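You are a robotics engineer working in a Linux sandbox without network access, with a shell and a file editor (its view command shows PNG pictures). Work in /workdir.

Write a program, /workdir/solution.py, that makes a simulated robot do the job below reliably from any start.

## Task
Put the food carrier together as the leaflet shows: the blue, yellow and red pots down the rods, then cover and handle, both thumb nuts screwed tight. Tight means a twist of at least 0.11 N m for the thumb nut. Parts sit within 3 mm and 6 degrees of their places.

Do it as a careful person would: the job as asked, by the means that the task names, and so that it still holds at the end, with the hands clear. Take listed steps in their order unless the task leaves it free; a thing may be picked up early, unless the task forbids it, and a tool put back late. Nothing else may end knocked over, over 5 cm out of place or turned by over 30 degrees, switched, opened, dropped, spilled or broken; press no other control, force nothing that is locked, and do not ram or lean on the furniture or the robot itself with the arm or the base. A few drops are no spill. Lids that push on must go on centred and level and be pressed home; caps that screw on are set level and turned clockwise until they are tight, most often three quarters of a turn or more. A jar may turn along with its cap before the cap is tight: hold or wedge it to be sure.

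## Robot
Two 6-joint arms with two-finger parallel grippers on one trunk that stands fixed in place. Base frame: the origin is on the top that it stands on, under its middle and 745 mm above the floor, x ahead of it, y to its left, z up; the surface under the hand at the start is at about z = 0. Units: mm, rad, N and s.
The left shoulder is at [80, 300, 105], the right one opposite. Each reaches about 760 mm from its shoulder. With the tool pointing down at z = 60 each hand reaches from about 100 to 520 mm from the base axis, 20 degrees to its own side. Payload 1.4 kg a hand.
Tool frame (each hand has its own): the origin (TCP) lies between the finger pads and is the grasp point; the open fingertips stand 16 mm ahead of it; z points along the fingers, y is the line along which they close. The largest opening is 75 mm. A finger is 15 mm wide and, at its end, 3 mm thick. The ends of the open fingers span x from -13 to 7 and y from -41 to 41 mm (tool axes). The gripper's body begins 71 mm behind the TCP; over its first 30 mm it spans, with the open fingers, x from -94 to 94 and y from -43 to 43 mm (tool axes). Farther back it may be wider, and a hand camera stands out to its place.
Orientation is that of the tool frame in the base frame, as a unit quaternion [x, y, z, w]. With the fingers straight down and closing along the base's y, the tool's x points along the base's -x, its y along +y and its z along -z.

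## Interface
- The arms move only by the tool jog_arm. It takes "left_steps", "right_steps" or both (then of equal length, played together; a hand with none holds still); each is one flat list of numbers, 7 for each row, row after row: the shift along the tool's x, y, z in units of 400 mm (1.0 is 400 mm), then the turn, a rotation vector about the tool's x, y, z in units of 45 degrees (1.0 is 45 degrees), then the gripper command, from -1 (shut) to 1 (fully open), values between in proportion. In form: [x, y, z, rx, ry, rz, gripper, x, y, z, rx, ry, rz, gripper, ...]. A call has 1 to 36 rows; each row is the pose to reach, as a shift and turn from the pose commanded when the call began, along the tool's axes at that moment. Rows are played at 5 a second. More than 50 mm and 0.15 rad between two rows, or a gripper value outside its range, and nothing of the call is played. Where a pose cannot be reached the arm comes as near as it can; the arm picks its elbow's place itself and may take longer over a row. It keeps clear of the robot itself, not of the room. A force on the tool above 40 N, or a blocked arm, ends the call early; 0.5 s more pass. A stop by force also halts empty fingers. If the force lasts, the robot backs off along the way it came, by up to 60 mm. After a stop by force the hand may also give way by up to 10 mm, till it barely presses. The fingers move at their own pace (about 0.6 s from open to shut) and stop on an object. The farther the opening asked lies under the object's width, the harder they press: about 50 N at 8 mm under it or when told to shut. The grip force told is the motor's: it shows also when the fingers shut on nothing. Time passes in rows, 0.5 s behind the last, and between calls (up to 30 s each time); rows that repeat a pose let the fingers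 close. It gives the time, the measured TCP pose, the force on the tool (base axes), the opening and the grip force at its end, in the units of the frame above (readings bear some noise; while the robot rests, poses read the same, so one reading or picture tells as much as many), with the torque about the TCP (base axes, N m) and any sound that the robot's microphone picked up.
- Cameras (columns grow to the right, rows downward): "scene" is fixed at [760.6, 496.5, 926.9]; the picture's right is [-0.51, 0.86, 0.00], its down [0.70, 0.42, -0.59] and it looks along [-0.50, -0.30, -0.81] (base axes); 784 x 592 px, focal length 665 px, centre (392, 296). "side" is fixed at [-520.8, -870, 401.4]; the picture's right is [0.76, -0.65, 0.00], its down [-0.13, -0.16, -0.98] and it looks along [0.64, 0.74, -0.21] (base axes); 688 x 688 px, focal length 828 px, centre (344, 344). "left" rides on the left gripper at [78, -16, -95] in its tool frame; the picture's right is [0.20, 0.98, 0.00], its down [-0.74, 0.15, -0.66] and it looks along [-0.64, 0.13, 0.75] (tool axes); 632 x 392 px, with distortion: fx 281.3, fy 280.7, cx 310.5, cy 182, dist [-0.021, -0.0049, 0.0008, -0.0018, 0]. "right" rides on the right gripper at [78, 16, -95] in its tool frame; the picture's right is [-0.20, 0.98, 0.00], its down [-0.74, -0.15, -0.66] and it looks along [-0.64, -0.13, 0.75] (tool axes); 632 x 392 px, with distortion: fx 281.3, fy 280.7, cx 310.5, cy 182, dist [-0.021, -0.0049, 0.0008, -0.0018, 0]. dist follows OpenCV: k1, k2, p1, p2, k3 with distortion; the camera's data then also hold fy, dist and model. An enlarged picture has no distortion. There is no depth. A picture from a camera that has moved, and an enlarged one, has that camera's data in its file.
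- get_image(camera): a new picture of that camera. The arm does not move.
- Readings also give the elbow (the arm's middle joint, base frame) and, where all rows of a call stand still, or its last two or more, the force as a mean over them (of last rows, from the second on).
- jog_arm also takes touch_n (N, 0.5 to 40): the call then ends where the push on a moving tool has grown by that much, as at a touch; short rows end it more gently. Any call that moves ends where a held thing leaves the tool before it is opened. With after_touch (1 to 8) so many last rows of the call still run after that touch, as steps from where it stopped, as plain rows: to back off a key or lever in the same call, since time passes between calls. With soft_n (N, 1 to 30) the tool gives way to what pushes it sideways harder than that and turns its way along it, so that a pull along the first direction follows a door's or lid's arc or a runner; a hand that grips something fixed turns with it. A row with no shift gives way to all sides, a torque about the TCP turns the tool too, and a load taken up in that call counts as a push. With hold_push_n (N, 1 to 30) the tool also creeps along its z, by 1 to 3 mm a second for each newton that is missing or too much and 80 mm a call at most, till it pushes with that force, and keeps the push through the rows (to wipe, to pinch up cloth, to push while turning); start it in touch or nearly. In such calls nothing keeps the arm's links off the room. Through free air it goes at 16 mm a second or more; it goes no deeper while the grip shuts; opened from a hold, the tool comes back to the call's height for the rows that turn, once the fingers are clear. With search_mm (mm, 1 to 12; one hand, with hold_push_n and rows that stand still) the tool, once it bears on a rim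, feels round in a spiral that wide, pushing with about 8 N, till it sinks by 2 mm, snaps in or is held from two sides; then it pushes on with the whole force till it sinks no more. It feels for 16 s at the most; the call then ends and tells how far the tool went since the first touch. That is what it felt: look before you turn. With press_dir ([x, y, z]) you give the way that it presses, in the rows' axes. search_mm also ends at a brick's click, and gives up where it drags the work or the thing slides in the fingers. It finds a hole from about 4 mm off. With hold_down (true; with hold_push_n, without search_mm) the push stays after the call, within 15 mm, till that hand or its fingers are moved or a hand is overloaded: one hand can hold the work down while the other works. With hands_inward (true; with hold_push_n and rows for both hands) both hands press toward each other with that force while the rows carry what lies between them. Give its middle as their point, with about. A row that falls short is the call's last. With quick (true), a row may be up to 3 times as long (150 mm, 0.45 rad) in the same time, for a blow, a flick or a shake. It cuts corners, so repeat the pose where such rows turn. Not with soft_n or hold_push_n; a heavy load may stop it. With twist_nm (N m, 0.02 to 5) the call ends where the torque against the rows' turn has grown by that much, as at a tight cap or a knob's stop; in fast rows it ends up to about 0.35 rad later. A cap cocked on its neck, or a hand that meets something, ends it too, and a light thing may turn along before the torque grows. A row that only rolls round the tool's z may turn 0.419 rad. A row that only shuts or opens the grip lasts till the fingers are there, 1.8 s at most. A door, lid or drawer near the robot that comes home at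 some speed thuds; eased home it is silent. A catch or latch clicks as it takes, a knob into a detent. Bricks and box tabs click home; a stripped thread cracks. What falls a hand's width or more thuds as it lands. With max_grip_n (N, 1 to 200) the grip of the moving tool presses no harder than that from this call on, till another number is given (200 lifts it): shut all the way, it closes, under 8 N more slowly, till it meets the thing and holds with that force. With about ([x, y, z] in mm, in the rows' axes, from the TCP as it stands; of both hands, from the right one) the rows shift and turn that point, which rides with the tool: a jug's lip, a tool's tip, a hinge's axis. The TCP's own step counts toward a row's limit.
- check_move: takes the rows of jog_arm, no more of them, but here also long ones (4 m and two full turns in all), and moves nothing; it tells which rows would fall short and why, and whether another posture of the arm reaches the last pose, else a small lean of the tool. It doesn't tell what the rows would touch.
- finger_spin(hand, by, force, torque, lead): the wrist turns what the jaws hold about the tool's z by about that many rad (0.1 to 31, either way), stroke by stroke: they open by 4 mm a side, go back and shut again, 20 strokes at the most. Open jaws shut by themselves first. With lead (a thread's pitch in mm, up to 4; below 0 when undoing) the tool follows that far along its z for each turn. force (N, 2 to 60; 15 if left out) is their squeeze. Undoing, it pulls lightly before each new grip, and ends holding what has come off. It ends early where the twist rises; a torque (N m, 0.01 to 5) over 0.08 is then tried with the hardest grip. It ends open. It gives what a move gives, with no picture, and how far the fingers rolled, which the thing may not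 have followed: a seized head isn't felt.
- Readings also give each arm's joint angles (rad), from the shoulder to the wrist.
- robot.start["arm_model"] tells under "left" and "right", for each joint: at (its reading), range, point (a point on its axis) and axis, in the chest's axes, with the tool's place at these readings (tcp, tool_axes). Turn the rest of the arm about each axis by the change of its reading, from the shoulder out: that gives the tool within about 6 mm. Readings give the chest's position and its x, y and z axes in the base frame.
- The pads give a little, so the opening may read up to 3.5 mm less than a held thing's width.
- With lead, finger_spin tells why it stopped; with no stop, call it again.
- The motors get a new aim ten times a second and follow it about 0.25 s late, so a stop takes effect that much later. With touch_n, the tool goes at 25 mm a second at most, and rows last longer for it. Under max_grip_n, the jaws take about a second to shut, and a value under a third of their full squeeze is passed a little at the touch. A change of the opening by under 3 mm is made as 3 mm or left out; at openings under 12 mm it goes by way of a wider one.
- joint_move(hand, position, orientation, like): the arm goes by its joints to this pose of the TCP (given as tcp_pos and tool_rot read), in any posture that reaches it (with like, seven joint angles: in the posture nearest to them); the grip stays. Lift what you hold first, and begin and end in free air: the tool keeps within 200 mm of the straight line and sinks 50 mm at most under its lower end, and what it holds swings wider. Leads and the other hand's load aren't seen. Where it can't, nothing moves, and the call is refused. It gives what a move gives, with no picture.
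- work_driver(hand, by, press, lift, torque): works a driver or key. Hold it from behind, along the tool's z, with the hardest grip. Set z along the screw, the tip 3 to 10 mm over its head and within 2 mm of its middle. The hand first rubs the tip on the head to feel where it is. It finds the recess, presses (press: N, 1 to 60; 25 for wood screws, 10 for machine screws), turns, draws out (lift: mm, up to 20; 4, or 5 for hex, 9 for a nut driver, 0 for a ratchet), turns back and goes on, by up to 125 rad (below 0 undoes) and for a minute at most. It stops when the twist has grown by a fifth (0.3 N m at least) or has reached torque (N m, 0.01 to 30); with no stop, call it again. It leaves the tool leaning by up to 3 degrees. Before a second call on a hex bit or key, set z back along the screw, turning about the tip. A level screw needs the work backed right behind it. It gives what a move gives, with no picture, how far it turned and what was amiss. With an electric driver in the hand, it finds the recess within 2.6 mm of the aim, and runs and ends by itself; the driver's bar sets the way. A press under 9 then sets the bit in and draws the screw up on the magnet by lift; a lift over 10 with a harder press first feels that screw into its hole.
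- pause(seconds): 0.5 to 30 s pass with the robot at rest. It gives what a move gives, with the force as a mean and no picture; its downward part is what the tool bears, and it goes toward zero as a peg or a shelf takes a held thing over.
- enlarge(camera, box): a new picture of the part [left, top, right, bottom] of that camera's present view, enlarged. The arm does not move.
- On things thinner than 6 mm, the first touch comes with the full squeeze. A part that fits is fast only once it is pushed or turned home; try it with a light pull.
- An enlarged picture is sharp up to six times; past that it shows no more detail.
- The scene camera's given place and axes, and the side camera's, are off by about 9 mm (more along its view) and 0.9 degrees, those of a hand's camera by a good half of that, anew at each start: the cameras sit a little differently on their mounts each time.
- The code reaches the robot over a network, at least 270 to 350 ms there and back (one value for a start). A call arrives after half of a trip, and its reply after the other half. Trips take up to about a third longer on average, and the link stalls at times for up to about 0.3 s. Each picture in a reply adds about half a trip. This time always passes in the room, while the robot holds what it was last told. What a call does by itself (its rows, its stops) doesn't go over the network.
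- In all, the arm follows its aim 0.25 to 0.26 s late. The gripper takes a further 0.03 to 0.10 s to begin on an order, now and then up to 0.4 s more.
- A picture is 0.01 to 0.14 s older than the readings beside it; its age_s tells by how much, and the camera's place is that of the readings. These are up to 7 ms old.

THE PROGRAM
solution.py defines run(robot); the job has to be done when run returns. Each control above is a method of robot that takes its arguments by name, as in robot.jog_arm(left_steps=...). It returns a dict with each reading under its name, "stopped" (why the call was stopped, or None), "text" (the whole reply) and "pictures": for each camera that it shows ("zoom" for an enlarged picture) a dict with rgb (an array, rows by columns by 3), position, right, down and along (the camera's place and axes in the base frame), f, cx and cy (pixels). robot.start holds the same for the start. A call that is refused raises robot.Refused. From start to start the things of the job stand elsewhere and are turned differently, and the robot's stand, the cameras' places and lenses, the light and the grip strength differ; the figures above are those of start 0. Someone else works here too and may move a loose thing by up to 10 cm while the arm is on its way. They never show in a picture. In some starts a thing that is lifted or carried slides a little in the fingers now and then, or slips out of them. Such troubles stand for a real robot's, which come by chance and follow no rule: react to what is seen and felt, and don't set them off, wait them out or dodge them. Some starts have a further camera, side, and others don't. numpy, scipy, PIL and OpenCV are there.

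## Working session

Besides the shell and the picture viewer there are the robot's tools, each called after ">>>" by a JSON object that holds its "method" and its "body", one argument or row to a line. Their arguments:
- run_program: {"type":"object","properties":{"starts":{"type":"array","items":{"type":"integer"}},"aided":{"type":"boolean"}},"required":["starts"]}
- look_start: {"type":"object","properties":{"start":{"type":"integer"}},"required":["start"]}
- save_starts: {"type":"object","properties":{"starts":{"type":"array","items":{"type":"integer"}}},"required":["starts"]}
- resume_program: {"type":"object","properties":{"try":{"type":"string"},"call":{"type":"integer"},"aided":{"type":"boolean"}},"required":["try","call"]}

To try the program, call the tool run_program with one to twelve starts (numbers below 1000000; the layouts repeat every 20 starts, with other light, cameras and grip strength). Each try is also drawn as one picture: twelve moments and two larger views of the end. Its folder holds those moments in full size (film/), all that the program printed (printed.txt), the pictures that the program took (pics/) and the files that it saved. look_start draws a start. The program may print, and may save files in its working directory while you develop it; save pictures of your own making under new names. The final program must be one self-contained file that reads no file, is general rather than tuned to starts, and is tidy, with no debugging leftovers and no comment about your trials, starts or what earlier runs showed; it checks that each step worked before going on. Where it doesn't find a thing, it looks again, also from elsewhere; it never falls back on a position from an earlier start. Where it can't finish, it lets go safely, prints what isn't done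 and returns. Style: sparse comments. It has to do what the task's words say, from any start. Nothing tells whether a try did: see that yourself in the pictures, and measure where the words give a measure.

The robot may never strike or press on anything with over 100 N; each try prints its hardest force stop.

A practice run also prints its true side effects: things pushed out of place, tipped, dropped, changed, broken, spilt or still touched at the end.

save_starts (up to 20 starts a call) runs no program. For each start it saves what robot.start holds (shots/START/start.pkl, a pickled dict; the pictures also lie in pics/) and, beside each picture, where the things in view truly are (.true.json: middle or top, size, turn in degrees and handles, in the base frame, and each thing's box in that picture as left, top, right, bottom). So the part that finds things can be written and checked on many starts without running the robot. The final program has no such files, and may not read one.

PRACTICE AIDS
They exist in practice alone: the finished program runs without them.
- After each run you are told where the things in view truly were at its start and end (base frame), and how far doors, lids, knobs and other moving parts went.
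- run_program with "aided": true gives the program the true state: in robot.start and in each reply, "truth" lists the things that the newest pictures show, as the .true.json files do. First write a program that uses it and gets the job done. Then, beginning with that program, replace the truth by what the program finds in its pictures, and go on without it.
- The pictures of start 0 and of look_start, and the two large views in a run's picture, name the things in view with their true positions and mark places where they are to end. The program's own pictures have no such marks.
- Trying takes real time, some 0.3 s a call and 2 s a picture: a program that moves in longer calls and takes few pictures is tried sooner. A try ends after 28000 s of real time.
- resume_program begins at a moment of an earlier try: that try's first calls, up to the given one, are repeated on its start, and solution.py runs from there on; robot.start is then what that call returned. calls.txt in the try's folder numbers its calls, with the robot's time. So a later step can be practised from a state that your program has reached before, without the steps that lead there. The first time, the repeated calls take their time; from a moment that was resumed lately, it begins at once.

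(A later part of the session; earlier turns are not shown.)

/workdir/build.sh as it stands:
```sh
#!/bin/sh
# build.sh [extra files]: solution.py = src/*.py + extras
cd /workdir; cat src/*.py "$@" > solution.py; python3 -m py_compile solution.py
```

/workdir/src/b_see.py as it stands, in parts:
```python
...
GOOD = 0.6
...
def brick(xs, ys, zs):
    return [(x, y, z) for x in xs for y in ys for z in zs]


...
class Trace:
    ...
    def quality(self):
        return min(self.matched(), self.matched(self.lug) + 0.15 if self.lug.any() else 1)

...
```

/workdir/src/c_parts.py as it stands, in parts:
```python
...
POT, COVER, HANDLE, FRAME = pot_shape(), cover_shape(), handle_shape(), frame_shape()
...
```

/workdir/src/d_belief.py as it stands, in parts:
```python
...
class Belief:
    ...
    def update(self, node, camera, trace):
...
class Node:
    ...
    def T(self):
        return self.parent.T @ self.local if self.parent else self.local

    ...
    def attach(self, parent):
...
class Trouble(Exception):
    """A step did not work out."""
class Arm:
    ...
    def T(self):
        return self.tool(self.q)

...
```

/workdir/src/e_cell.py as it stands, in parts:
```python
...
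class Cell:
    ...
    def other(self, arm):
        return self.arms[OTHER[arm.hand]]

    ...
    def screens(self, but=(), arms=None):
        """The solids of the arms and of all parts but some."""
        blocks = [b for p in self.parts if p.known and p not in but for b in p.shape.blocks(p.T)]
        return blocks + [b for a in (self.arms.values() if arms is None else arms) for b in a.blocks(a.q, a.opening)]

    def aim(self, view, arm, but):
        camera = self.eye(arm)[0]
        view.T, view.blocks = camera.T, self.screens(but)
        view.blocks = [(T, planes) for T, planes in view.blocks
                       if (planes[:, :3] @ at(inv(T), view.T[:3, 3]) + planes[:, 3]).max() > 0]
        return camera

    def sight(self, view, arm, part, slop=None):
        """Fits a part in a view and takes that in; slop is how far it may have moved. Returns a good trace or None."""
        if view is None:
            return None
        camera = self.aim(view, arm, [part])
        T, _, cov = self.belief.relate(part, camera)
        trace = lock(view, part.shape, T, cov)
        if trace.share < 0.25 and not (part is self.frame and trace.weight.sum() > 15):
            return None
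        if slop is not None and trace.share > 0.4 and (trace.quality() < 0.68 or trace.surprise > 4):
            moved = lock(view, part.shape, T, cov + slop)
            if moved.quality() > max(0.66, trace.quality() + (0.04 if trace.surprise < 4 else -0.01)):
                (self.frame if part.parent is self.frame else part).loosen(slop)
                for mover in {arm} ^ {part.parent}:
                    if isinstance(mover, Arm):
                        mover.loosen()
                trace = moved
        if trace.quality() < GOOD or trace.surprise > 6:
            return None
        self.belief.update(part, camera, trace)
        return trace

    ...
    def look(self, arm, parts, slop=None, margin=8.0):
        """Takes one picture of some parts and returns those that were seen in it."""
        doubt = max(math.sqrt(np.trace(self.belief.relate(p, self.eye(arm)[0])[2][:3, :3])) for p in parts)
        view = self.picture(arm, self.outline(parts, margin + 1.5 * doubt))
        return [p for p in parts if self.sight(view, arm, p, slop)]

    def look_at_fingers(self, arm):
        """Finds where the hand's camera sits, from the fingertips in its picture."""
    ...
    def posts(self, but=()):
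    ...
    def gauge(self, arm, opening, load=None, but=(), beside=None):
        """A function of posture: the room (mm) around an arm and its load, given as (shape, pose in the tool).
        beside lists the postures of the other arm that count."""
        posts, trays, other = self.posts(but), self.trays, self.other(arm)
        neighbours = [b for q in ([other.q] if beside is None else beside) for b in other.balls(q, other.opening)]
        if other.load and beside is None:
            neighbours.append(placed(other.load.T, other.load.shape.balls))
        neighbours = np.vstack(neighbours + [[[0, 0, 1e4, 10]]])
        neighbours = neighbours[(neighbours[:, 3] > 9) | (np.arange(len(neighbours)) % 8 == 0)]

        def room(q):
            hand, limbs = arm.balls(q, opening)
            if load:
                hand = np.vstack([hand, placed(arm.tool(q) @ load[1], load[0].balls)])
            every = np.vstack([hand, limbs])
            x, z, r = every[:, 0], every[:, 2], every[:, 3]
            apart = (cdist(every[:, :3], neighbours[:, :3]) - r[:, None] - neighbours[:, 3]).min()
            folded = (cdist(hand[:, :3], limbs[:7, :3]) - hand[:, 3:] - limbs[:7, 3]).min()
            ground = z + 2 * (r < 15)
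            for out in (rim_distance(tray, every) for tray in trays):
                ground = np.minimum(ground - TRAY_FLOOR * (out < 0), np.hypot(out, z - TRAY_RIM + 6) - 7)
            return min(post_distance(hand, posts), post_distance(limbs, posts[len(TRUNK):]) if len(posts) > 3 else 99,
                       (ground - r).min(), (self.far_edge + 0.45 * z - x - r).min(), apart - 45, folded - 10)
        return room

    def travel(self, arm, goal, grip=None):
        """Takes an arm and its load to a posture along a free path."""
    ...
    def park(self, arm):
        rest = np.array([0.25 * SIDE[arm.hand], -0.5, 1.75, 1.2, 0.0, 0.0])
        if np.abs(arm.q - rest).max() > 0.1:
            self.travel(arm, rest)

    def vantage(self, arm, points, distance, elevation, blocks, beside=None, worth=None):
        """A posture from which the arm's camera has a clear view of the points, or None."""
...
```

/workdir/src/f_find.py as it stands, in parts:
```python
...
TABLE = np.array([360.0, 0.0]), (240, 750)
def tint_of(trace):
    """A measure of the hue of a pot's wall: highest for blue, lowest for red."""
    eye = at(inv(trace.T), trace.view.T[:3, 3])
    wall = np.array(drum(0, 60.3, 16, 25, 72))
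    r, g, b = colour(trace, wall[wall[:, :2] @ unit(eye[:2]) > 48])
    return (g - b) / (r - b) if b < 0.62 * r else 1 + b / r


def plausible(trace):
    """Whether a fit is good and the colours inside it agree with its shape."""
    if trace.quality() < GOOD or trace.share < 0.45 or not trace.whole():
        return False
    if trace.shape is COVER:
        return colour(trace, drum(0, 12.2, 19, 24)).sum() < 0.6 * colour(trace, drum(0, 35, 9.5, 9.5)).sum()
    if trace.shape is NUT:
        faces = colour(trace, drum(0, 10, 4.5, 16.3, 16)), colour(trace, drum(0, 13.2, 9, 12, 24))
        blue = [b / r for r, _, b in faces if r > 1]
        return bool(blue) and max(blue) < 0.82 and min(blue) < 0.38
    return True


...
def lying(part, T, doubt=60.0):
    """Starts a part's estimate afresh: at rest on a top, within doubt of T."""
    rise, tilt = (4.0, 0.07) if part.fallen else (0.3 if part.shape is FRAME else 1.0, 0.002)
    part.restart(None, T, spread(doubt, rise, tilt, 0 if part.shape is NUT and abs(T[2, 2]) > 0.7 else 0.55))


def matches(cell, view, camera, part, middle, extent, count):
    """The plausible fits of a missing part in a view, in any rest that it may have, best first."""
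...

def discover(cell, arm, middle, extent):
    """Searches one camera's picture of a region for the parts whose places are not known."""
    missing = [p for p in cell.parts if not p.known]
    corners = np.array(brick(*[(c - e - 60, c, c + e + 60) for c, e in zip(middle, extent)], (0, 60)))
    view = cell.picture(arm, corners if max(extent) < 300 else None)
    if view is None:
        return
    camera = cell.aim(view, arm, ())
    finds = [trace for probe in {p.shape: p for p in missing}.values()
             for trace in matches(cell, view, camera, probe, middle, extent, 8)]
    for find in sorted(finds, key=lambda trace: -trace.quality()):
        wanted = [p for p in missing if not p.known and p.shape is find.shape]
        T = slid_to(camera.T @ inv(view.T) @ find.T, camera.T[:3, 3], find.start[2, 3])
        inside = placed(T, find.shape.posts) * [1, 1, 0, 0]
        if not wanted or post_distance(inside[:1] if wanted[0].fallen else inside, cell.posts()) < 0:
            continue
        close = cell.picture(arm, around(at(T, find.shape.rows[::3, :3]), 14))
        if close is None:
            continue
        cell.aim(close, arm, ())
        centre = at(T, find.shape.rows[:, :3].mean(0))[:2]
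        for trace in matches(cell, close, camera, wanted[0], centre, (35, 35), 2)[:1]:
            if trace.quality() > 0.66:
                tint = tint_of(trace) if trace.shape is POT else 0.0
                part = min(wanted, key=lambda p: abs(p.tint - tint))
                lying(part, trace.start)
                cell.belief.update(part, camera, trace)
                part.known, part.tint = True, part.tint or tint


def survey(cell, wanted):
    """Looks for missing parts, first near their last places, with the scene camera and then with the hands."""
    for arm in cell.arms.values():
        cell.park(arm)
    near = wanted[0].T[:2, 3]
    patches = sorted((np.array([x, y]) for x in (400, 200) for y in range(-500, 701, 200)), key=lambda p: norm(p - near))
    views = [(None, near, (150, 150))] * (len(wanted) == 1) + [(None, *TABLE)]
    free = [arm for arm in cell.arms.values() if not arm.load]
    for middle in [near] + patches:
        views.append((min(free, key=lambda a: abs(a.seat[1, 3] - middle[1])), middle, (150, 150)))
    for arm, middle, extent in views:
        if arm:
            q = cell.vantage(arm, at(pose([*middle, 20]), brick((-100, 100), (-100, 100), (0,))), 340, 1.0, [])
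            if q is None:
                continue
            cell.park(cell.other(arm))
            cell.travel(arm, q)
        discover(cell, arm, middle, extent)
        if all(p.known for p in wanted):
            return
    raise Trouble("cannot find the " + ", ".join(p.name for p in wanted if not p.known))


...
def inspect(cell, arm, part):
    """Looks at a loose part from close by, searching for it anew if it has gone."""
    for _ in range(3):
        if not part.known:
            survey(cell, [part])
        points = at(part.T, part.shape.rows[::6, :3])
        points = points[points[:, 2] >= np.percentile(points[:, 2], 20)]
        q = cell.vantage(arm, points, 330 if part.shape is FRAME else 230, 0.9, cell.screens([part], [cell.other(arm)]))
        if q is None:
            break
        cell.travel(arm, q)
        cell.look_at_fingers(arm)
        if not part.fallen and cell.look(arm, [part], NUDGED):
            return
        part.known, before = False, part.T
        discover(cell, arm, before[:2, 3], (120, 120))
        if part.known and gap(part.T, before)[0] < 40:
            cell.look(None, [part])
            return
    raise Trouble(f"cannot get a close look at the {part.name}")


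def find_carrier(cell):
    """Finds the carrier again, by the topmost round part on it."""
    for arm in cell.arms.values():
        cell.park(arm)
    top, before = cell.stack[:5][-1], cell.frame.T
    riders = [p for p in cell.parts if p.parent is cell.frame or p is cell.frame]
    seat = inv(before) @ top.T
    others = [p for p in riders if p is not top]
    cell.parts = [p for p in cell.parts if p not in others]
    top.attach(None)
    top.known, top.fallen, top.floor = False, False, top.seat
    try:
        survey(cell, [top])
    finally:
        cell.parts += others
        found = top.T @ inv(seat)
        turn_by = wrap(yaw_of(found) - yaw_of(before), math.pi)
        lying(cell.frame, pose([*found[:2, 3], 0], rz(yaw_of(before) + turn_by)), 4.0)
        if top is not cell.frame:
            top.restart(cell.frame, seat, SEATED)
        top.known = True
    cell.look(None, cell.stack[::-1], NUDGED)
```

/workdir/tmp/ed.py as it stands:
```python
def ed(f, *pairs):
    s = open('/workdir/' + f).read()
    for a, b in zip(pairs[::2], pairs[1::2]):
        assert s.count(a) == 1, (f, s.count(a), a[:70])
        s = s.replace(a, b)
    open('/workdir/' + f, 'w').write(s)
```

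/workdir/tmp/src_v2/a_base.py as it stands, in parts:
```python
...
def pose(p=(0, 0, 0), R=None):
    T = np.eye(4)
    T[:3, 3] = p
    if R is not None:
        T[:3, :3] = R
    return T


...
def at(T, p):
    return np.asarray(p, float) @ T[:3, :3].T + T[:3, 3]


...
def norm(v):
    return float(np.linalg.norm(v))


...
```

```bash
cd /workdir && cat src/g_hold.py src/h_mount.py
```

```text
# ------------------------------------------------------- taking and placing

# For each kind of part: finger opening to take it, width when held, height of the mouths of its holes.
OPENING = {POT: 26.0, COVER: 46.0, HANDLE: 36.0, NUT: 42.0}
WIDTH = {POT: 4.3, COVER: 22.8, HANDLE: 16.6, NUT: 24.3}
MOUTH = {POT: 27.3, COVER: 6.1, HANDLE: 0.0, NUT: 0.0}
HOVER = ROD_TOP + 18
RODS = -1


def holding(point, R, depth, aside=0.0):
    """The tool pose with axes R whose pads meet at a point that lies depth ahead of the TCP."""
    return pose(np.array(point) - R @ [aside, 0, depth], R)


def nut_grasp(heading, pitch):
    return holding([0, 0, 11], tool_axes(heading, pitch), 16 - (9 - 8 * math.sin(pitch)) / math.cos(pitch))


def grasps(shape, rest):
    """Tool poses in the frame of a part that lies in one of its rests, each with how much it is liked."""
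    if shape is POT:
        return [(holding(rz(spot) @ [59, 0, 31], tool_axes(spot + turn_by, pitch), 8),
                 -0.25 * abs(math.cos(spot)) - 0.3 * abs(pitch - 0.4))
                for spot in degrees(50, 131, 10) for turn_by in (math.pi / 2, -math.pi / 2) for pitch in degrees(10, 46, 5)]
    if shape is COVER:
        return [(holding([0, 0, 23], tool_axes(heading, pitch), 7), -0.3 * pitch)
                for heading in degrees(0, 180, 10) for pitch in degrees(10, 41, 5)]
    if shape is HANDLE and rest == 0:
        return [(holding([0, 0, 45.2], tool_axes(0, pitch, lean), 3), -0.3 * math.hypot(pitch - 0.2, lean))
                for pitch in degrees(-10, 41, 5) for lean in degrees(-40, 41, 5)]
    if shape is HANDLE:
        return [(holding([0, 0, 45.2], tool_axes(0, pitch, lean), 11), -0.3 * abs(pitch - 0.2))
                for pitch in degrees(0, 31, 5) for lean in np.r_[degrees(65, 91, 5), -degrees(65, 91, 5)]]
    if rest == 0:
        return [(nut_grasp(0, pitch), -0.2 * pitch) for pitch in degrees(15, 46, 5)]
    if rest == 1:
        return [(holding([0, 0, 10.5], tool_axes(0, pitch), 11), -0.05 * abs(pitch - 0.8)) for pitch in degrees(-135, 136, 5)]
    return [(holding([0, 0, 10.5], tool_axes(0, math.pi + pitch), 12.5, 0.8 + 5 * math.sin(pitch)), 0.0)
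            for pitch in degrees(-35, 46, 5)]


def spins(shape):
    """The turns about its axis that leave a shape the same."""
    return degrees(0, 360, 15 if shape is NUT else 180)


def backed(T, distance):
    return T @ pose([0, 0, -distance])


def on_rods(cell, part, z, spin):
    return cell.frame.T @ pose([part.end * PITCH, 0, z], rz(spin))


def rating(arm, poses, room):
    """How comfortably an arm passes through some tool poses."""
    postures = []
    for T in poses:
        postures.append(arm.solve(T))
        if slack(postures[-1]) < 0.07 or postures[-1][2] > 2.35:
            return -math.inf
    clear, stretch = min(map(room, postures)), 1.1 - min(q[2] for q in postures)
    return min(*map(slack, postures), 0.3) + 0.04 * min(clear - 10, 0) - 0.2 * max(stretch, 0) if clear > 1 else -math.inf


class Planner:
    """Grasps and ways for one part. A goal is RODS, or the number of a rest in which to put it on a free spot."""

    def __init__(self, cell, part):
        self.cell, self.part = cell, part
        self.rooms, self.rated = {}, {}

    def room(self, arm, opening):
        if (arm, opening) not in self.rooms:
            self.rooms[arm, opening] = self.cell.gauge(arm, opening, but=[self.part], beside=[])
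        return self.rooms[arm, opening]

    def spots(self, rest):
        """Level poses at a few free spots for the part in a rest, as near as may be to where both hands reach."""
        cell, margin = self.cell, 35 if self.part.shape is NUT else 12
        posts, trays, balls = cell.posts([self.part]), cell.trays, placed(rest, self.part.shape.balls)

        def free(T):
            there = placed(T, balls)
            return (post_distance(there * [1, 1, 0, 1], posts) > margin + 20
                    and all((np.abs(rim_distance(tray, there)) > there[:, 3] + margin).all() for tray in trays))

        grid = [np.array([x, y, 0.0]) for x in range(200, 421, 20) for y in range(-300, 501, 20)]
        spots = []
        for p in sorted(grid, key=lambda p: norm(p - [260, 0, 0])):
            if len(spots) < 4 and all(norm(p - spot[0][:3, 3]) > 80 for spot in spots):
                poses = list(filter(free, (pose(p + cell.floor_at(p) * UP, rz(yaw)) for yaw in degrees(0, 360, 15))))
                spots += [poses] * (len(poses) >= 8)
        return spots

    def all_ways(self, goal):
        """Each way as poses of the part from above to its place, with how much it is liked."""
        cell, part = self.cell, self.part
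        if goal == RODS:
            return [([on_rods(cell, part, z, spin) for z in np.linspace(HOVER, part.seat, 4)], 0.0) for spin in spins(part.shape)]
        rest, middle = part.shape.rests[goal][0], part.shape.balls[:, :3].mean(0)
        leans = (0, 0.2, -0.2) if part.shape is NUT and part.fallen else (0,)
        return [([shifted(T, z * UP) @ turned(rest, [0, lean, 0], at(rest, middle)) for z in (50, 0)], -0.5 * abs(lean) - 0.03 * k)
                for k, spot in enumerate(self.spots(rest)) for T in spot for lean in leans]

    def ways(self, arm, G, goal):
        """The ways to a goal that an arm can go with a grasp, with their ratings, best first."""
        key = arm, goal, G.tobytes()
        if key not in self.rated:
            room = self.room(arm, WIDTH[self.part.shape] + 11)
            if goal not in self.rated:
                self.rated[goal] = self.all_ways(goal)
            rated = [(liking + rating(arm, [T @ G for T in way], room), way) for way, liking in self.rated[goal]]
            self.rated[key] = sorted((option for option in rated if option[0] > -math.inf), key=lambda option: -option[0])
        return self.rated[key]

    def step(self, T, arms, goals):
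        """The first goal that the part can be taken to from T, with the best arm, spin and grasp; None if there is none."""
        shape, rest = self.part.shape, rest_of(self.part.shape, T)
        picks = []
        for arm, spin, (G, liking) in itertools.product(arms, spins(shape), grasps(shape, rest)):
            tool = T @ pose(R=rz(spin)) @ G
            if tool[2, 2] < -0.5 and (shape is not NUT or abs(tool[2, 1]) < 0.15 + 0.5 * (rest != 1)):
                score = liking + rating(arm, (shifted(tool, 60 * UP), backed(tool, 60), tool), self.room(arm, OPENING[shape]))
                if score > -math.inf:
                    picks.append((score, arm, spin, G))
        picks.sort(key=lambda pick: -pick[0])
        for goal in goals:
            best = (-math.inf, None)
            for score, arm, spin, G in picks:
                if score + 0.3 > best[0] and self.ways(arm, G, goal):
                    best = max(best, (score + self.ways(arm, G, goal)[0][0], (goal, arm, spin, G)), key=lambda option: option[0])
            if best[1]:
                return best[1]
        return None


def holds(arm, part):
    return abs(arm.opening - WIDTH[part.shape]) < 2.8


def check_hold(cell, arm):
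    """Measures how the part lies in the hand; False if it cannot be seen there."""
    return any(cell.look(arm, [arm.load], slop, margin) for slop, margin in ((arm.slip(), 8), (6 * arm.slip(), 25)))


def take(cell, arm, part, spin, G):
    """Grasps and lifts a part."""
    part.local = planned = part.T @ pose(R=rz(spin))
    cell.travel(arm, arm.solve(backed(planned @ G, 60)), OPENING[part.shape])
    for distance in (25, 0, None):
        if not cell.look(arm, [part], NUDGED) and distance is not None or gap(part.T, planned)[0] > 15:
            raise Trouble("it is no longer where it was")
        if distance is not None:
            arm.glide(backed(part.T @ G, distance), 12.0)
    arm.settle(part.T @ G, 1.6)
    arm.set_grip(0.0)
    if not holds(arm, part):
        raise Trouble("the fingers did not close on it")
    part.attach(arm)
    arm.load = part
    sideways = both(arm.T) @ np.diag(np.square([0.5, 2, 0.5, 0.02, 0.02, 0.02])) @ both(arm.T).T
    part.loosen(sideways + (0 if part.shape is NUT else 0.3 * arm.slip()))
    arm.glide(shifted(arm.T, 30 * UP), 10.0)
    if not holds(arm, part) or not check_hold(cell, arm):
        raise Trouble("it did not come up with the hand")


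def release(arm, parent, rise):
    part, arm.load = arm.load, None
    part.attach(parent)
    part.loosen(SLID)
    arm.glide(shifted(arm.T, rise * UP), 15.0, grip=WIDTH[part.shape] + 11)


def set_down(cell, arm, goals):
    """Puts the held part on a free spot, if possible so that it can be taken further from there."""
    part = arm.load
    cell.park(cell.other(arm))
    planner, G = Planner(cell, part), inv(part.local)
    options = [(goal, way) for goal in goals for _, way in planner.ways(arm, G, goal)[:12]]
    if not options:
        raise Trouble(f"there is nowhere to put the {part.name}")

    def landing(goal, way):
        rest = part.shape.rests[goal][0]
        heading = way[1] @ inv(rest)
        return pose([*heading[:2, 3], cell.floor_at(heading[:3, 3])], rz(yaw_of(heading))) @ rest

    goal, way = next((o for o in options if planner.step(landing(*o), cell.arms.values(), range(RODS, o[0]))), options[0])
    cell.travel(arm, arm.solve(way[0] @ G))
    check_hold(cell, arm)
    arm.glide(shifted(way[1], 10 * UP) @ inv(part.local), 10.0)
    arm.glide(shifted(way[1], -2.5 * UP) @ inv(part.local), 3.0, free=False)
    release(arm, None, 50)
    part.floor = cell.floor_at(part.T[:3, 3])
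    lying(part, landing(goal, way), 6.0)


def fetch(cell, part):
    """Picks a part up so that it can go on the rods; one that lies badly for that is first set down another way."""
    for _ in range(5):
        if not part.known:
            survey(cell, [part])
        goals = range(RODS, len(part.shape.rests))
        step = Planner(cell, part).step(part.T, cell.arms.values(), goals)
        arm = step[1] if step else min(cell.arms.values(), key=lambda a: abs(a.seat[1, 3] - part.T[1, 3]))
        cell.park(cell.other(arm))
        inspect(cell, arm, part)
        step = Planner(cell, part).step(part.T, [arm], goals)
        if not step:
            continue
        take(cell, arm, part, *step[2:])
        if step[0] == RODS:
            return
        set_down(cell, arm, goals[1:])
    raise Trouble("there is no way to hold it")


# ------------------------------------------------------------- down the rods

def misfit(cell, part):
    """How far the worst of a part's holes is off its rod, and the heights of the holes over the rods' tips."""
    holes = [[x, 0, MOUTH[part.shape]] for x in ((0,) if part.end else (PITCH, -PITCH))]
    x, y, z = at(inv(cell.frame.T) @ part.T, holes).T
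    return np.hypot(np.abs(x) - PITCH, y).max(), z - ROD_TOP


def post_watcher(cell, arm, part, postures):
    """Brings the other hand's camera to where it sees the rods' tips past the working arm; returns that arm or None."""
    watcher = cell.other(arm)
    points = at(cell.frame.T, [p for k in ((part.end,) if part.end else (1, -1)) for p in
                               drum(k * PITCH, 5, ROD_TOP - 6, ROD_TOP + 1, 4) + drum(k * PITCH, 14, ROD_TOP + 9, ROD_TOP + 18, 6)])
    tool = arm.tool(postures[-1])
    blocks = cell.screens([part], []) + arm.blocks(postures[-1], arm.opening) + part.shape.blocks(tool @ part.local)
    ray = unit(points.mean(0) - (tool @ arm.camera.local)[:3, 3])
    q = cell.vantage(watcher, points, 240, 0.6, blocks, postures, lambda C: -abs(ray @ C[:3, 2]))
    if q is None:
        return None
    cell.travel(watcher, q)
    cell.look_at_fingers(watcher)
    return watcher


def watch(cell, eyes, part):
    """Measures a part and the carrier with several cameras; returns whether the part was seen."""
    rods = at(cell.frame.T, brick((-95, 95), (-25, 25), (ROD_TOP - 45, ROD_TOP + 10)))
    points = np.vstack([rods, cell.outline([part], 8), cell.outline(cell.stack[3:][-1:] or [part], 4)])
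    part_seen = carrier_seen = False
    for eye in eyes:
        view = cell.picture(eye, points)
        slop = None if part.parent is cell.frame else eye.slip() if eye is part.parent else SPUN
        trace = cell.sight(view, eye, part, slop)
        part_seen |= bool(trace and trace.whole())
        carrier_seen |= cell.sight_carrier(view, eye)
    if not carrier_seen:
        find_carrier(cell)
        raise Trouble("the carrier was not where it had been")
    return part_seen


def thread(cell, arm, part):
    """Lowers the held part down the rods onto its seat and lets go; returns the cameras that watched."""
    ways = Planner(cell, part).ways(arm, inv(part.local), RODS) if check_hold(cell, arm) else []
    if not ways:
        part.fallen = True
        set_down(cell, arm, range(len(part.shape.rests)))
        raise Trouble("it cannot go on as it is held")
    spin, level = yaw_of(inv(cell.frame.T) @ ways[0][1][0]), ROD_TOP - MOUTH[part.shape]

    def place(z, aside=(0, 0, 0)):
        return shifted(on_rods(cell, part, z, spin), aside) @ inv(part.local)

    def measure():
        if not watch(cell, eyes, part):
            raise Trouble("it is out of sight")
        return misfit(cell, part)

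    cell.park(cell.other(arm))
    cell.travel(arm, arm.solve(place(HOVER)))
    watcher = post_watcher(cell, arm, part, [arm.solve(place(z)) for z in (part.seat, HOVER, level + 5)])
    eyes = [arm, None] + ([watcher] if watcher else [])
    measure()
    for attempt in range(8):
        aside = rz(2.1 * attempt) @ [1.5 * (attempt > 1), 0, 0]
        for height in (14, 8, 4.5, 3.5, 3.5, 3.5, 3.5, 3.5):
            arm.glide(place(level + height, aside), 6.0)
            off, over = measure()
            if over.max() < 6 and (off < (0.55 if part.end else 0.8) or attempt > 1):
                break
        arm.glide(place(level - 5, aside), 3.0, free=False)
        cell.frame.loosen(TOUCHED)
        part.loosen(spread(0.3, 0.3, 0.005, 0.005))
        off, over = measure()
        if off < 1.8 and over.max() < -2.2:
            break
    else:
        raise Trouble("it does not go over the rods")
    if level - part.seat > 20:
        arm.glide(place(part.seat + 8), 10.0, free=False)
    arm.glide(place(part.seat - 2), 3.0, free=False)
    cell.frame.loosen(4 * TOUCHED)
    release(arm, cell.frame, HOVER - part.seat)
    return eyes


def settled(cell, eyes, part):
    """Checks that a part that has left the hand sits in its place, and from then on takes it to be there."""
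    spin = 0.0 if part.end else round(yaw_of(inv(cell.frame.T) @ part.T) / math.pi) * math.pi
    seat = pose([part.end * PITCH, 0, part.seat], rz(spin))
    part.restart(cell.frame, seat, spread(1.0, 3, 0.04, 0 if part.end else 0.02))
    part.known = watch(cell, eyes, part)
    if part.known and misfit(cell, part)[0] < 2.5 and abs(part.local[2, 3] - part.seat) < 2.5 and tilt_of(part.local) < 0.05 + 4 * part.blur:
        part.restart(cell.frame, seat, spread(0.15, 0.4, 0.003, 0) if part.end else SEATED)
        return True
    part.attach(None)
    part.known, part.fallen = False, True
    return False


def recover(cell):
    """After a mishap: notes what has left the hands, and draws the hands away."""
    reply = cell.robot.pause(seconds=1.0)
    for arm in cell.arms.values():
        arm.hear(reply)
        if arm.load and not holds(arm, arm.load):
            part, arm.load = arm.load, None
            part.attach(None)
            part.known, part.fallen = False, True
        if arm.load and misfit(cell, arm.load)[0] < 20:
            with contextlib.suppress(Trouble):
                arm.glide(shifted(arm.T, max(HOVER - arm.load.T[2, 3], 0) * UP), 10.0, free=False)
        if not arm.load and (arm.T[2, 3] < 110 or arm.grip == 0):
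            arm.set_grip(min(arm.opening + 14, FULL_OPENING))
            for clear in (shifted(arm.T, 50 * UP), backed(arm.T, 40)):
                with contextlib.suppress(Trouble):
                    arm.glide(clear, 15.0)
                    break


def mount(cell, part):
    """Puts a part on the rods, starting over after each mishap."""
    for _ in range(9):
        try:
            if not part.known and part.T[2, 3] > part.seat - 10 and misfit(cell, part)[0] < 8 and settled(cell, [None], part):
                return
            if not isinstance(part.parent, Arm):
                fetch(cell, part)
            if settled(cell, thread(cell, part.parent, part), part):
                return
            raise Trouble("it has not come to rest in its place")
        except Trouble as trouble:
            print(f"{part.name}: {trouble}")
            recover(cell)
    raise Trouble(f"the {part.name} is not in its place")
```

```bash
cd /workdir && cat src/i_screw.py src/j_run.py; cat tmp/hooks.py; cat tmp/brief.sh; cat tmp/off.py; cat tmp/t4.py
```

```text
# ------------------------------------------------------------ the thumb nuts

GAPE = 35.0


def swing(cell, arm, nut, pitch):
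    """The widest clockwise run of headings over which the open fingers can go round a nut."""
    room, centre = cell.gauge(arm, GAPE, but=[nut], beside=[]), at(cell.frame.T, [nut.end * PITCH, 0, 141])
    headings = math.atan2(*(centre - arm.seat[:3, 3])[1::-1]) + degrees(90, -91, -5)
    tools = [pose(centre) @ nut_grasp(heading, pitch) for heading in headings]
    runs, count = ndimage.label([rating(arm, [T, shifted(T, 7 * UP), backed(T, 30)], room) > -math.inf for T in tools])
    return max([headings[runs == k + 1] for k in range(count)] + [[]], key=len)


class Screwer:
    """The hand that is best placed for a nut, at work on it."""

    def __init__(self, cell, nut):
        self.cell, self.nut = cell, nut
        options = [(arm, pitch, swing(cell, arm, nut, pitch)) for arm in cell.arms.values() for pitch in degrees(15, 51, 5)]
        self.arm, self.pitch, self.swing = max(options, key=lambda option: min(len(option[2]), 26) - 8 * option[1])
        if len(self.swing) < 3:
            raise Trouble(f"there is no room to turn the {nut.name}")
        self.heading, self.gripping, self.grips = self.swing[0], False, 0

    def centre(self):
        return at(self.cell.frame.T, [self.nut.end * PITCH, 0, self.nut.local[2, 3]])

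    def tool(self, heading, rise=0.0):
        return pose(self.centre() + rise * UP) @ nut_grasp(heading, self.pitch)

    def arc(self, heading, rise, step, grip):
        arm = self.arm
        headings = np.linspace(self.heading, heading, 2 + int(abs(heading - self.heading) / 0.08))[1:]
        postures = [arm.solve(self.tool(h, rise)) for h in headings]
        if min(map(slack, postures)) < 0:
            raise Trouble("the nut is out of reach")
        arm.play(arm.pace([arm.q] + postures, step), not self.gripping, grip)
        self.heading = heading + wrap(math.atan2(-arm.T[0, 1], arm.T[1, 1]) - heading)

    def look(self, eye):
        cell = self.cell
        cell.frame.loosen(TOUCHED)
        view = cell.picture(eye, cell.outline([self.nut, cell.handle], 8))
        return cell.sight_carrier(view, eye) | bool(cell.sight(view, eye, self.nut))

    def sight(self):
        if not self.look(self.arm) and not self.look(None):
            self.leave()
            find_carrier(self.cell)
            raise Trouble("the carrier was not where it had been")

    def height(self):
        """How far the nut stands above the handle's foot."""
        return self.nut.local[2, 3] - self.cell.handle.seat - 4

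    def come(self):
        """Brings the open fingers round the nut."""
        self.cell.park(self.cell.other(self.arm))
        self.cell.travel(self.arm, self.arm.solve(backed(self.tool(self.heading), 28)), GAPE)
        self.look(None)
        self.sight()
        self.arm.glide(backed(self.tool(self.heading), 8), 8.0)

    def leave(self):
        self.gripping = False
        self.arm.glide(backed(self.arm.T, 28), 10.0, grip=GAPE)

    def twist(self):
        """The torque against clockwise turning, about the nut's axis."""
        reply, hand = self.arm.reply, self.arm.hand
        lever = (self.arm.T[:3, 3] - self.centre()) / 1000
        return reply[hand + "_torque"][2] + np.cross(lever, reply[hand + "_wrist_force"])[2]

    def turn(self, angle, step):
        """Turns the nut clockwise by up to an angle, with a new grip if the swing is used up."""
        if self.gripping and self.heading - self.swing[-1] < min(angle, 0.25):
            self.gripping = False
            self.arc(self.swing[0], 0.0, 40.0, GAPE)
        grip = None if self.gripping else 0.0
        if not self.gripping:
            self.grips += 1
            if self.grips % 4 == 0:
                self.look(None)
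            self.sight()
            self.arm.settle(self.tool(self.heading), 1.8, 2)
        before, self.gripping = self.heading, True
        self.arc(max(self.swing[-1], self.heading - angle), -1.2, step, grip)
        if not holds(self.arm, self.nut):
            raise Trouble(f"the fingers missed the {self.nut.name}")
        self.nut.local = shifted(self.nut.local, (self.heading - before) / (2 * math.pi) * UP)
        self.nut.loosen(spread(0, 0.05 * abs(self.heading - before), 0, 0))
        return before - self.heading

    def run_down(self):
        """Turns the nut down to about one turn above the handle."""
        for _ in range(90):
            left = (self.height() - 1.1) * 2 * math.pi
            if left < 0.4:
                return
            self.turn(left, 34.0)
            if self.twist() > 0.22 and self.height() < 2:
                return
        raise Trouble(f"the {self.nut.name} does not go down")

    def tighten(self, twist):
        """Turns in ever smaller steps till the twist is ample or the whole carrier turns along.
        twist is what is expected at first; returns how far the nut went."""
        frame, went = self.cell.frame, 0.0
        while went < 15:
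            angle, before, yaw = float(np.clip(2.4 * (0.24 - twist), 0.06, 0.45)), twist, yaw_of(frame.T)
            angle = self.turn(angle, 10.0)
            twist, along = self.twist(), 0.0
            if twist > 0.12:
                self.look(self.arm)
                along = wrap(yaw - yaw_of(frame.T))
            if min(twist, before) > 0.24 and went > 0 or twist > 0.19 and along > max(0.025, 0.5 * angle):
                return went
            went += max(angle - along, 0.02)
        raise Trouble(f"the {self.nut.name} does not get tight")


def screw(cell, nut, job):
    """Does a job on a nut, starting over after each mishap."""
    for _ in range(5):
        try:
            screwer = Screwer(cell, nut)
            screwer.come()
            result = job(screwer)
            screwer.leave()
            return result
        except Trouble as trouble:
            print(f"{nut.name}: {trouble}")
            recover(cell)
    raise Trouble(f"the {nut.name} is not tight")


def screw_down(cell):
    """Both nuts go down before either is tightened, or the cover would be levered up on the other side."""
    first, second = cell.nuts
    screw(cell, first, Screwer.run_down)
    screw(cell, second, lambda screwer: (screwer.run_down(), screwer.tighten(0.1)))
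    screw(cell, first, lambda screwer: screwer.tighten(0.1))
    for nut in (second, first, second):
        if screw(cell, nut, lambda screwer: screwer.tighten(0.22)) < 0.6:
            break


# ------------------------------------------------------------------ the job

def stack_up(cell):
    take_stock(cell)
    inspect(cell, min(cell.arms.values(), key=lambda arm: abs(arm.seat[1, 3] - cell.frame.T[1, 3])), cell.frame)
    for part in (*cell.pots, cell.cover, cell.handle):
        mount(cell, part)
        cell.stack.append(part)
    for nut in cell.nuts:
        mount(cell, nut)


def clear_away(cell):
    """Puts down whatever is still held and takes both hands away."""
    for arm in cell.arms.values():
        with contextlib.suppress(Trouble):
            if arm.load:
                set_down(cell, arm, range(len(arm.load.shape.rests)))
        with contextlib.suppress(Trouble):
            cell.park(arm)


def run(robot):
    cell = Cell(robot)
    try:
        stack_up(cell)
        screw_down(cell)
        print("The food carrier is put together and both thumb nuts are tight.")
    except Trouble as trouble:
        loose = [p.name for p in cell.parts if cell.frame not in (p, p.parent)]
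        print(f"Not done: {trouble}. Not on the rods: {', '.join(loose) or 'nothing'}. The nuts may not be tight.")
    clear_away(cell)


# ======== dev hooks
import pickle, time, traceback, builtins
np.set_printoptions(precision=2, suppress=True, linewidth=200)
STATE = {}
def say(*a):
    with open("log.txt", "a") as f: builtins.print("%5.0f" % STATE.get("t", 0), "c%d" % STATE.get("calls", 0), *a, file=f)
def print(*a): say("PRINT", *a)
def desc(T): return "(%.1f %.1f %.1f yaw %.1f tilt %.1f)" % (*T[:3, 3], math.degrees(yaw_of(T)), math.degrees(tilt_of(T)))
def overlay(trace, tag):
    v = trace.view; im = (255*(v.rgb/255.)**0.75).astype("uint8").copy()
    if len(trace.P):
        for p, m in zip(v.project(at(trace.T, trace.P))[0], trace.match):
            cv2.circle(im, tuple(int(x) for x in np.clip(p, -999, 2000)*16), 18, (0,255,0) if m > .5 else (255,0,255), -1, cv2.LINE_AA, 4)
    n = STATE["n"] = STATE.get("n", -1) + 1
    cv2.putText(im, f"{n} {tag}", (4, 16), 0, 0.55, (255, 255, 0), 1); cv2.imwrite(f"o{n:03d}.jpg", im[:, :, ::-1], [1, 80]); return n
def truth(part):
    key = {POT: part.name.replace(" pot", " enamel pot"), COVER: "enamel cover", HANDLE: "carrying handle", NUT: "thumb nut", FRAME: "carrier frame"}[part.shape]
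    mid = at(part.T, [0, 0, {POT: 21.5, COVER: 14.5, HANDLE: 27, NUT: 8, FRAME: 76.5}[part.shape]])
    c = [t for t in STATE.get("truth", []) if key in t["name"]]
    if not c: return ""
    t = min(c, key=lambda t: norm(mid - t["centre"])); return "TRUE %s yaw %s tilt %s err %s" % (t["centre"], t["yaw"], t.get("tilt"), (mid - t["centre"]).round(1))
def wrap_fn(owner, name, before=None, after=None):
    f = getattr(owner, name) if owner else globals()[name]
    def g(*a, **k):
        b = before(*a, **k) if before else None; t = time.process_time()
        r = f(*a, **k); STATE["cpu"] = time.process_time() - t
        if after: after(r, b, *a, **k)
        return r
    setattr(owner, name, g) if owner else globals().__setitem__(name, g)
def _set(k, v): STATE[k] = v
wrap_fn(None, "lock", after=lambda r, b, *a: _set("last", r))
def _sight(r, b, self, view, arm, part, slop=None):
    t = STATE["last"]
    if r is None and t is not None and t.share > 0.25: say("  miss", part.name, arm.hand if arm else "scene", "#%d q %.2f s %.1f share %.2f all %.2f" % (overlay(t, "MISS " + part.name), t.quality(), t.surprise, t.share, t.matched()))
wrap_fn(Cell, "sight", lambda *a: _set("last", None), _sight)
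def _update(r, before, self, node, camera, trace):
    name = getattr(node, "name", "fingers"); who = camera.parent.hand if camera.parent else "scene"
    say("  see", name, who, "#%d q %.2f s %.1f sh %.2f%s" % (overlay(trace, name + " " + who), trace.quality(), trace.surprise, trace.share, " lug %.2f/%.0f" % (trace.matched(trace.lug), trace.weight[trace.lug].sum()) if trace.shape.lugs < 99 else ""), "d", drift(trace.T, before)[:3].round(1), "%.1f" % math.degrees(gap(trace.T, before)[1]), desc(node.T))
wrap_fn(Belief, "update", lambda self, node, *a: node.T, _update)
wrap_fn(Node, "loosen", lambda self, cov: say("  LOOSEN", getattr(self, "name", "")) if cov[0, 0] > 8 else None)
def _hear(r, b, self, reply):
    if reply["stopped"] or "reach" in reply["text"]: say("!!", reply["stopped"] or [l for l in reply["text"].split("\n") if "reach" in l], "| gap", self.opening, "F", reply[self.hand + "_wrist_force"], desc(self.T), "load", self.load and desc(self.load.T))
wrap_fn(Arm, "hear", after=_hear)
def _matches(r, b, cell, view, camera, part, middle, extent, count):
    say("  matches", part.name, np.round(middle), extent, [("%.2f" % t.quality(), rest_of(t.shape, t.T), tuple(int(x) for x in t.T[:2, 3])) for t in r[:5]], "%.1fs" % STATE["cpu"])
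wrap_fn(None, "matches", after=_matches)
wrap_fn(None, "survey", lambda cell, wanted: say("SURVEY", [p.name for p in wanted]), lambda r, b, cell, wanted: [say("found", p.name, desc(p.T), "%.2f" % p.tint, truth(p)) for p in wanted])
wrap_fn(None, "find_trays", after=lambda r, b, cell: say("TRAYS", [desc(T) for T in cell.trays], [(t["centre"], t["yaw"]) for t in STATE.get("truth", []) if t["name"] in ("cover tray", "pot tray")], [(p.name, "%.2f" % p.tint, truth(p)[-22:]) for p in cell.pots]))
wrap_fn(None, "find_carrier", lambda cell: say("FIND CARRIER"), lambda r, b, cell: say("carrier", desc(cell.frame.T), truth(cell.frame)))
wrap_fn(None, "misfit", after=lambda r, b, *a: r[0] < 20 and say("misfit %.2f" % r[0], r[1]))
def _step(r, b, self, T, arms, goals):
    say("STEP", self.part.name, desc(T), list(goals), *((r[0], r[1].hand, "pitch %.0f" % math.degrees(math.atan2(-r[3][2, 0], -r[3][2, 2]))) if r else ("none",)), "%.1fs" % STATE["cpu"])
wrap_fn(Planner, "step", after=_step)
wrap_fn(None, "take", lambda cell, arm, part, *a: say("TAKE", part.name, arm.hand, desc(part.T), truth(part)), lambda r, b, cell, arm, part, spin, G: say("held", arm.opening, drift(inv(part.local), G)[:3].round(1), np.degrees(drift(inv(part.local), G)[3:]).round(1)))
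wrap_fn(None, "release", lambda arm, parent, rise: say("RELEASE", arm.load.name, desc(inv(parent.T) @ arm.load.T if parent else arm.load.T)))
wrap_fn(None, "post_watcher", after=lambda r, b, *a: say("watcher", r and desc(r.camera.T)))
wrap_fn(None, "settled", after=lambda r, b, cell, eyes, part: say("SETTLED", part.name, r, "frame", desc(cell.frame.T), truth(part)))
wrap_fn(None, "mount", after=lambda r, b, cell, part: checkpoint(cell, part.name.split()[0]))
wrap_fn(Screwer, "__init__", after=lambda r, b, self, *a: say("SCREWER", self.nut.name, self.arm.hand, round(math.degrees(self.pitch)), np.degrees(self.swing[[0, -1]]).round()))
def _turn(r, b, self, angle, step):
    say("turn", self.arm.hand, "%.0f of %.0f" % (math.degrees(r), math.degrees(angle)), "twist %.3f" % self.twist(), "height %.2f" % self.height(), "F", np.array(self.arm.reply[self.arm.hand + "_wrist_force"]), self.arm.opening, "frame %.1f %.1f %.1f" % (*self.cell.frame.T[:2, 3], math.degrees(yaw_of(self.cell.frame.T))))
wrap_fn(Screwer, "turn", after=_turn)
wrap_fn(Screwer, "tighten", after=lambda r, b, self, t: say("TIGHT", self.nut.name, "went %.2f" % r, "twist %.3f" % self.twist(), "frame", desc(self.cell.frame.T)))

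class Counting:
    def __init__(self, robot): self._r = robot; self.start = robot.start; self.Refused = robot.Refused; STATE.setdefault("calls", 0)
    def __getattr__(self, name):
        f = getattr(self._r, name)
        def call(**k):
            STATE["calls"] += 1; r = f(**k); STATE["t"] = r.get("time_s", STATE.get("t", 0))
            if r.get("truth"):
                new = {t["name"] for t in r["truth"]}; STATE["truth"] = r["truth"] + [t for t in STATE.get("truth", []) if t["name"] not in new]
            extra = [l for l in r.get("text", "").split("\n") if "sound" in l or "heard" in l]
            if extra: say("SOUND", extra)
            return r
        return call
SHAPES = dict(POT=POT, COVER=COVER, HANDLE=HANDLE, FRAME=FRAME, NUT=NUT)
class Pk(pickle.Pickler):
    def persistent_id(self, o):
        if isinstance(o, Counting): return "robot"
        if isinstance(o, Shape): return next((k for k, v in SHAPES.items() if v is o), None)
        if isinstance(o, type) and o.__name__ in ("Cell", "Arm", "Belief", "Node", "Part", "Lens", "Screwer"): return "class " + o.__name__
def checkpoint(cell, tag):
    for a in cell.arms.values():
        if hasattr(a, "reply"): a.reply = {x: y for x, y in a.reply.items() if x != "pictures"}
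    with open(f"cp_{tag}.pkl", "wb") as f: Pk(f).dump((cell, STATE["calls"]))
    say("CHECKPOINT", tag)
def restore(robot, path):
    class Up(pickle.Unpickler):
        def persistent_load(self, k): return robot if k == "robot" else globals()[k[6:]] if k.startswith("class ") else SHAPES[k]
    cell, STATE["calls"] = Up(open(path, "rb")).load()
    r = robot.start
    for a in cell.arms.values():
        g = gap(a.pose_in(r), forward(a.hand, a.reading)); say("restore", a.hand, g)
        if g[0] > 6 or g[1] > 0.04: a.hear(r); a.command = a.pose_in(r)
    return cell
wrap_fn(None, "recover", lambda cell: say("TROUBLE at", " < ".join(f.name for f in traceback.extract_tb(__import__("sys").exc_info()[2])[::-1] if f.name != "g")), lambda r, b, cell: checkpoint(cell, "rec%d" % STATE["calls"]))
_run = run
def run(robot):
    try: _run(Counting(robot))
    except Exception: say("CRASH", traceback.format_exc())
#!/bin/sh
# brief.sh run start [pattern]
f=/workdir/runs/$1_start$2/log.txt
grep -E "${3:-PRINT|TROUBLE|!!|CRASH|SOUND|TRAYS|SETTLED|FIND|TIGHT|Error|SURVEY}" $f | cut -c1-${4:-210}
import glob
exec("".join(open(f).read() for f in sorted(glob.glob('/workdir/src/*.py')))); exec(open('/workdir/tmp/dev.py').read())
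class Fake:
    Refused=ValueError
    def __init__(s,n): s.start=pickle.load(open(f'/workdir/shots/{n}/start.pkl','rb'))
def truths(n):
    out={}
    for cam in ('scene','side','left','right'):
        try: tr=json.load(open(f'/workdir/shots/{n}/pics/000_{cam}.true.json'))
        except FileNotFoundError: continue
        for t in (tr if isinstance(tr,list) else tr['things']): out[t['name'],tuple(t['centre'])]=t
    return list(out.values())
def fake_cell(n, stacked=5):
    cell=Cell(Fake(n)); tr=truths(n)
    def get(name,z,k=0):
        t=[t for t in tr if t['name']==name][k]; return pose([*t['centre'][:2],z],rz(math.radians(t['yaw'])))
    cell.frame.local=get('carrier frame',0); cell.frame.known=True
    for k,(p,nm) in enumerate(zip([*cell.pots,cell.cover,cell.handle],['blue enamel pot','yellow enamel pot','red enamel pot','enamel cover','carrying handle'])):
        if k<3: p.seat=6+40*k
        p.known=True
        if k<stacked: p.restart(cell.frame,pose([0,0,p.seat]),SEATED); cell.stack.append(p)
        else: p.local=get(nm,5)
    for k,p in enumerate(cell.nuts): p.local=pose(get('thumb nut',5,k)[:3,3]); p.known=True
    cell.trays_seen=[inv(cell.scene.T)@get(nm,0)@pose(R=rz(math.pi/2)) for nm in ('cover tray','pot tray')]
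    cell.far_edge=495
    return cell
def loadview(path):
    pic=json.load(open(path.replace('.png','.json'))); pic['rgb']=cv2.imread(path)[:,:,::-1].copy(); return View(pic)
def loadcp(path):
    SH=dict(POT=POT, COVER=COVER, HANDLE=HANDLE, FRAME=FRAME, NUT=NUT)
    class Up(pickle.Unpickler):
        def persistent_load(self, k): return None if k == "robot" else globals()[k[6:]] if k.startswith("class ") else SH[k]
    return Up(open(path, "rb")).load()[0]
np.set_printoptions(precision=2, suppress=True, linewidth=200)
exec(open('/workdir/tmp/off.py').read())
files=sorted(glob.glob('/workdir/runs/028_start10/pics/*zoom.png')); ims=[]
for f in files:
    v=loadview(f)
    if v.T[2,3]>600 or not v.shows(np.array([[455,462,30.]]),40)[0]: continue
    cands=candidates(v,HANDLE,*HANDLE.rests[0],np.r_[400,500,5],(150,150),8)
    ts=[fit(v,HANDLE,T,T,spread(60,10,.04,.55),4.0) for T in cands]
    print(f[-12:],v.T[:3,3],[(tuple(T[:2,3].astype(int).tolist()),round(math.degrees(yaw_of(T))),round(t.quality(),2),round(t.share,2)) for T,t in zip(cands,ts)])
    T=pose([455,462,5],rz(math.pi/2)); t=lock(v,HANDLE,T,spread(15,10,.04,.05)); print('  lock',t.quality(),t.T[:3,3],math.degrees(tilt_of(t.T)))
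    ims.append(cv2.resize(draw(v,[t],2,False),(632,392)))
cv2.imwrite('/workdir/tmp/a.png',np.hstack(ims[:3])[:,:,::-1])
```

```bash
cd /workdir && cat tmp/ed.py && cat > tmp/e1.py <<'EOF'
exec(open('/workdir/tmp/ed.py').read())
ed('f_find',
'''    """Whether a fit is good and the colours inside it agree with its shape."""
    if trace.quality() < GOOD or''', '''    """Whether a fit is fair and the colours inside it agree with its shape."""
    if trace.quality() < 0.52 or''',
'''def discover(cell, arm, middle, extent):
    """Searches one camera's picture of a region for the parts whose places are not known."""
    missing = [p for p in cell.parts if not p.known]
    corners''', '''def discover(cell, arm, missing, middle, extent):
    """Searches one camera's picture of a region for missing parts; returns spots that need a closer look."""
    corners''',
'''    if view is None:
        return
    camera = cell.aim(view, arm, ())
    finds = [trace for probe in {p.shape: p for p in missing}.values()
             for trace in matches(cell, view, camera, probe, middle, extent, 8)]
''', '''    if view is None:
        return []
    for part in cell.parts:
        if arm and part.known and part.shape is POT and not part.parent and norm(part.T[:2, 3] - middle) < 200:
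            cell.sight(view, arm, part)
    camera, leads = cell.aim(view, arm, ()), []
    finds = [trace for probe in {p.shape: p for p in missing if not p.known}.values()
             for trace in matches(cell, view, camera, probe, middle, extent, 8)]
''',
'''        for trace in matches(cell, close, camera, wanted[0], centre, (35, 35), 2)[:1]:
            if trace.quality() > 0.66:
                tint = tint_of(trace) if trace.shape is POT else 0.0
                part = min(wanted, key=lambda p: abs(p.tint - tint))
                lying(part, trace.start)
                cell.belief.update(part, camera, trace)
                part.known, part.tint = True, part.tint or tint
''', '''        for trace in matches(cell, close, camera, wanted[0], centre, (35, 35), 2)[:1]:
            if trace.quality() < 0.66:
                leads.append(centre)
                continue
            tint = tint_of(trace) if trace.shape is POT else 0.0
            part = min(wanted, key=lambda p: abs(p.tint - tint))
            lying(part, trace.start)
            cell.belief.update(part, camera, trace)
            part.known, part.tint = True, part.tint or tint
    return leads[:2]


def go_and_see(cell, middle, extent):
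    """Takes the nearer free hand to where its camera overlooks a region; returns that arm or None."""
    points = at(pose([*middle, 20]), 0.7 * np.array(brick(*[(-e, 0, e) for e in extent], (0, 20))))
    for arm in sorted(cell.arms.values(), key=lambda a: abs(a.seat[1, 3] - middle[1])):
        q = None if arm.load else cell.vantage(arm, points, 170 + extent[0], 1.0, cell.screens((), []), beside=[])
        if q is not None:
            cell.park(cell.other(arm))
            cell.travel(arm, q)
            cell.look_at_fingers(arm)
            return arm
    return None
''',
'''    near = wanted[0].T[:2, 3]
    patches = sorted((np.array([x, y]) for x in (400, 200) for y in range(-500, 701, 200)), key=lambda p: norm(p - near))
    views = [(None, near, (150, 150))] * (len(wanted) == 1) + [(None, *TABLE)]
    free = [arm for arm in cell.arms.values() if not arm.load]
    for middle in [near] + patches:
        views.append((min(free, key=lambda a: abs(a.seat[1, 3] - middle[1])), middle, (150, 150)))
    for arm, middle, extent in views:
        if arm:
            q = cell.vantage(arm, at(pose([*middle, 20]), brick((-100, 100), (-100, 100), (0,))), 340, 1.0, [])
            if q is None:
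                continue
            cell.park(cell.other(arm))
            cell.travel(arm, q)
        discover(cell, arm, middle, extent)
        if all(p.known for p in wanted):
            return
    raise Trouble("cannot find the " + ", ".join(p.name for p in wanted if not p.known))
''', '''    near, leads = wanted[0].T[:2, 3], []
    for region in [(near, (150, 150))] * (len(wanted) == 1) + [TABLE]:
        leads += discover(cell, None, wanted, *region)
        if all(p.known for p in wanted):
            return
    patches = [near] + sorted((np.array([x, y]) for x in (400, 220) for y in range(-480, 641, 160)), key=lambda p: norm(p - near))
    while leads or patches:
        middle, extent = (leads.pop(0), (60, 60)) if leads else (patches.pop(0), (130, 130))
        arm = go_and_see(cell, middle, extent)
        if arm:
            leads += discover(cell, arm, wanted, middle, extent) * (extent[0] > 60)
        if all(p.known for p in wanted):
            return
    raise Trouble("cannot find the " + ", ".join(p.name for p in wanted if not p.known))
''',
'''        discover(cell, arm, before[:2, 3], (120, 120))''', '''        discover(cell, arm, [part], before[:2, 3], (120, 120))''',
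'''    others = [p for p in riders if p is not top]
    cell.parts = [p for p in cell.parts if p not in others]
    top.attach(None)
    top.known, top.fallen, top.floor = False, False, top.seat
    try:
        survey(cell, [top])
    finally:
        cell.parts += others
''', '''    for part in riders:
        part.known = False
    top.attach(None)
    top.fallen, top.floor = False, top.seat
    try:
        survey(cell, [top])
    finally:
''',
'''        top.known = True
    cell.look(None, cell.stack''', '''        for part in riders:
            part.known = True
    cell.look(None, cell.stack''',
'''    riders = [p for p in cell.parts if p.parent is cell.frame or p is cell.frame]
''', '''    riders = [p for p in cell.parts if p.known and cell.frame in (p, p.parent)]
''')
ed('e_cell',
'''        neighbours = neighbours[(neighbours[:, 3] > 9) | (np.arange(len(neighbours)) % 8 == 0)]
''', '''        neighbours = neighbours[(neighbours[:, 3] > 9) | (np.arange(len(neighbours)) % 8 == 0)]
        unseen = max([p.shape.posts[:, 2].max() for p in self.parts if not p.known], default=0)
''',
'''            ground = z + 2 * (r < 15)
''', '''            ground = z + 2 * (r < 15) - unseen
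''')
EOF
cp -r src tmp/src_v3; python3 tmp/e1.py; ./build.sh tmp/hooks.py && echo ok
```

```text
def ed(f, *pairs):
    s = open('/workdir/' + f).read()
    for a, b in zip(pairs[::2], pairs[1::2]):
        assert s.count(a) == 1, (f, s.count(a), a[:70])
        s = s.replace(a, b)
    open('/workdir/' + f, 'w').write(s)
okTraceback (most recent call last):
  File "/workdir/tmp/e1.py", line 2, in <module>
    ed('f_find',
    ~~^^^^^^^^^^
    '''    """Whether a fit is good and the colours inside it agree with its shape."""
    ^^^^^^^^^^^^^^^^^^^^^^^^^^^^^^^^^^^^^^^^^^^^^^^^^^^^^^^^^^^^^^^^^^^^^^^^^^^^^^^^^^
    ...<107 lines>...
    ''', '''    riders = [p for p in cell.parts if p.known and cell.frame in (p, p.parent)]
    ^^^^^^^^^^^^^^^^^^^^^^^^^^^^^^^^^^^^^^^^^^^^^^^^^^^^^^^^^^^^^^^^^^^^^^^^^^^^^^^^^^^^^^^
    ''')
    ^^^^
  File "<string>", line 2, in ed
FileNotFoundError: [Errno 2] No such file or directory: '/workdir/f_find'
```

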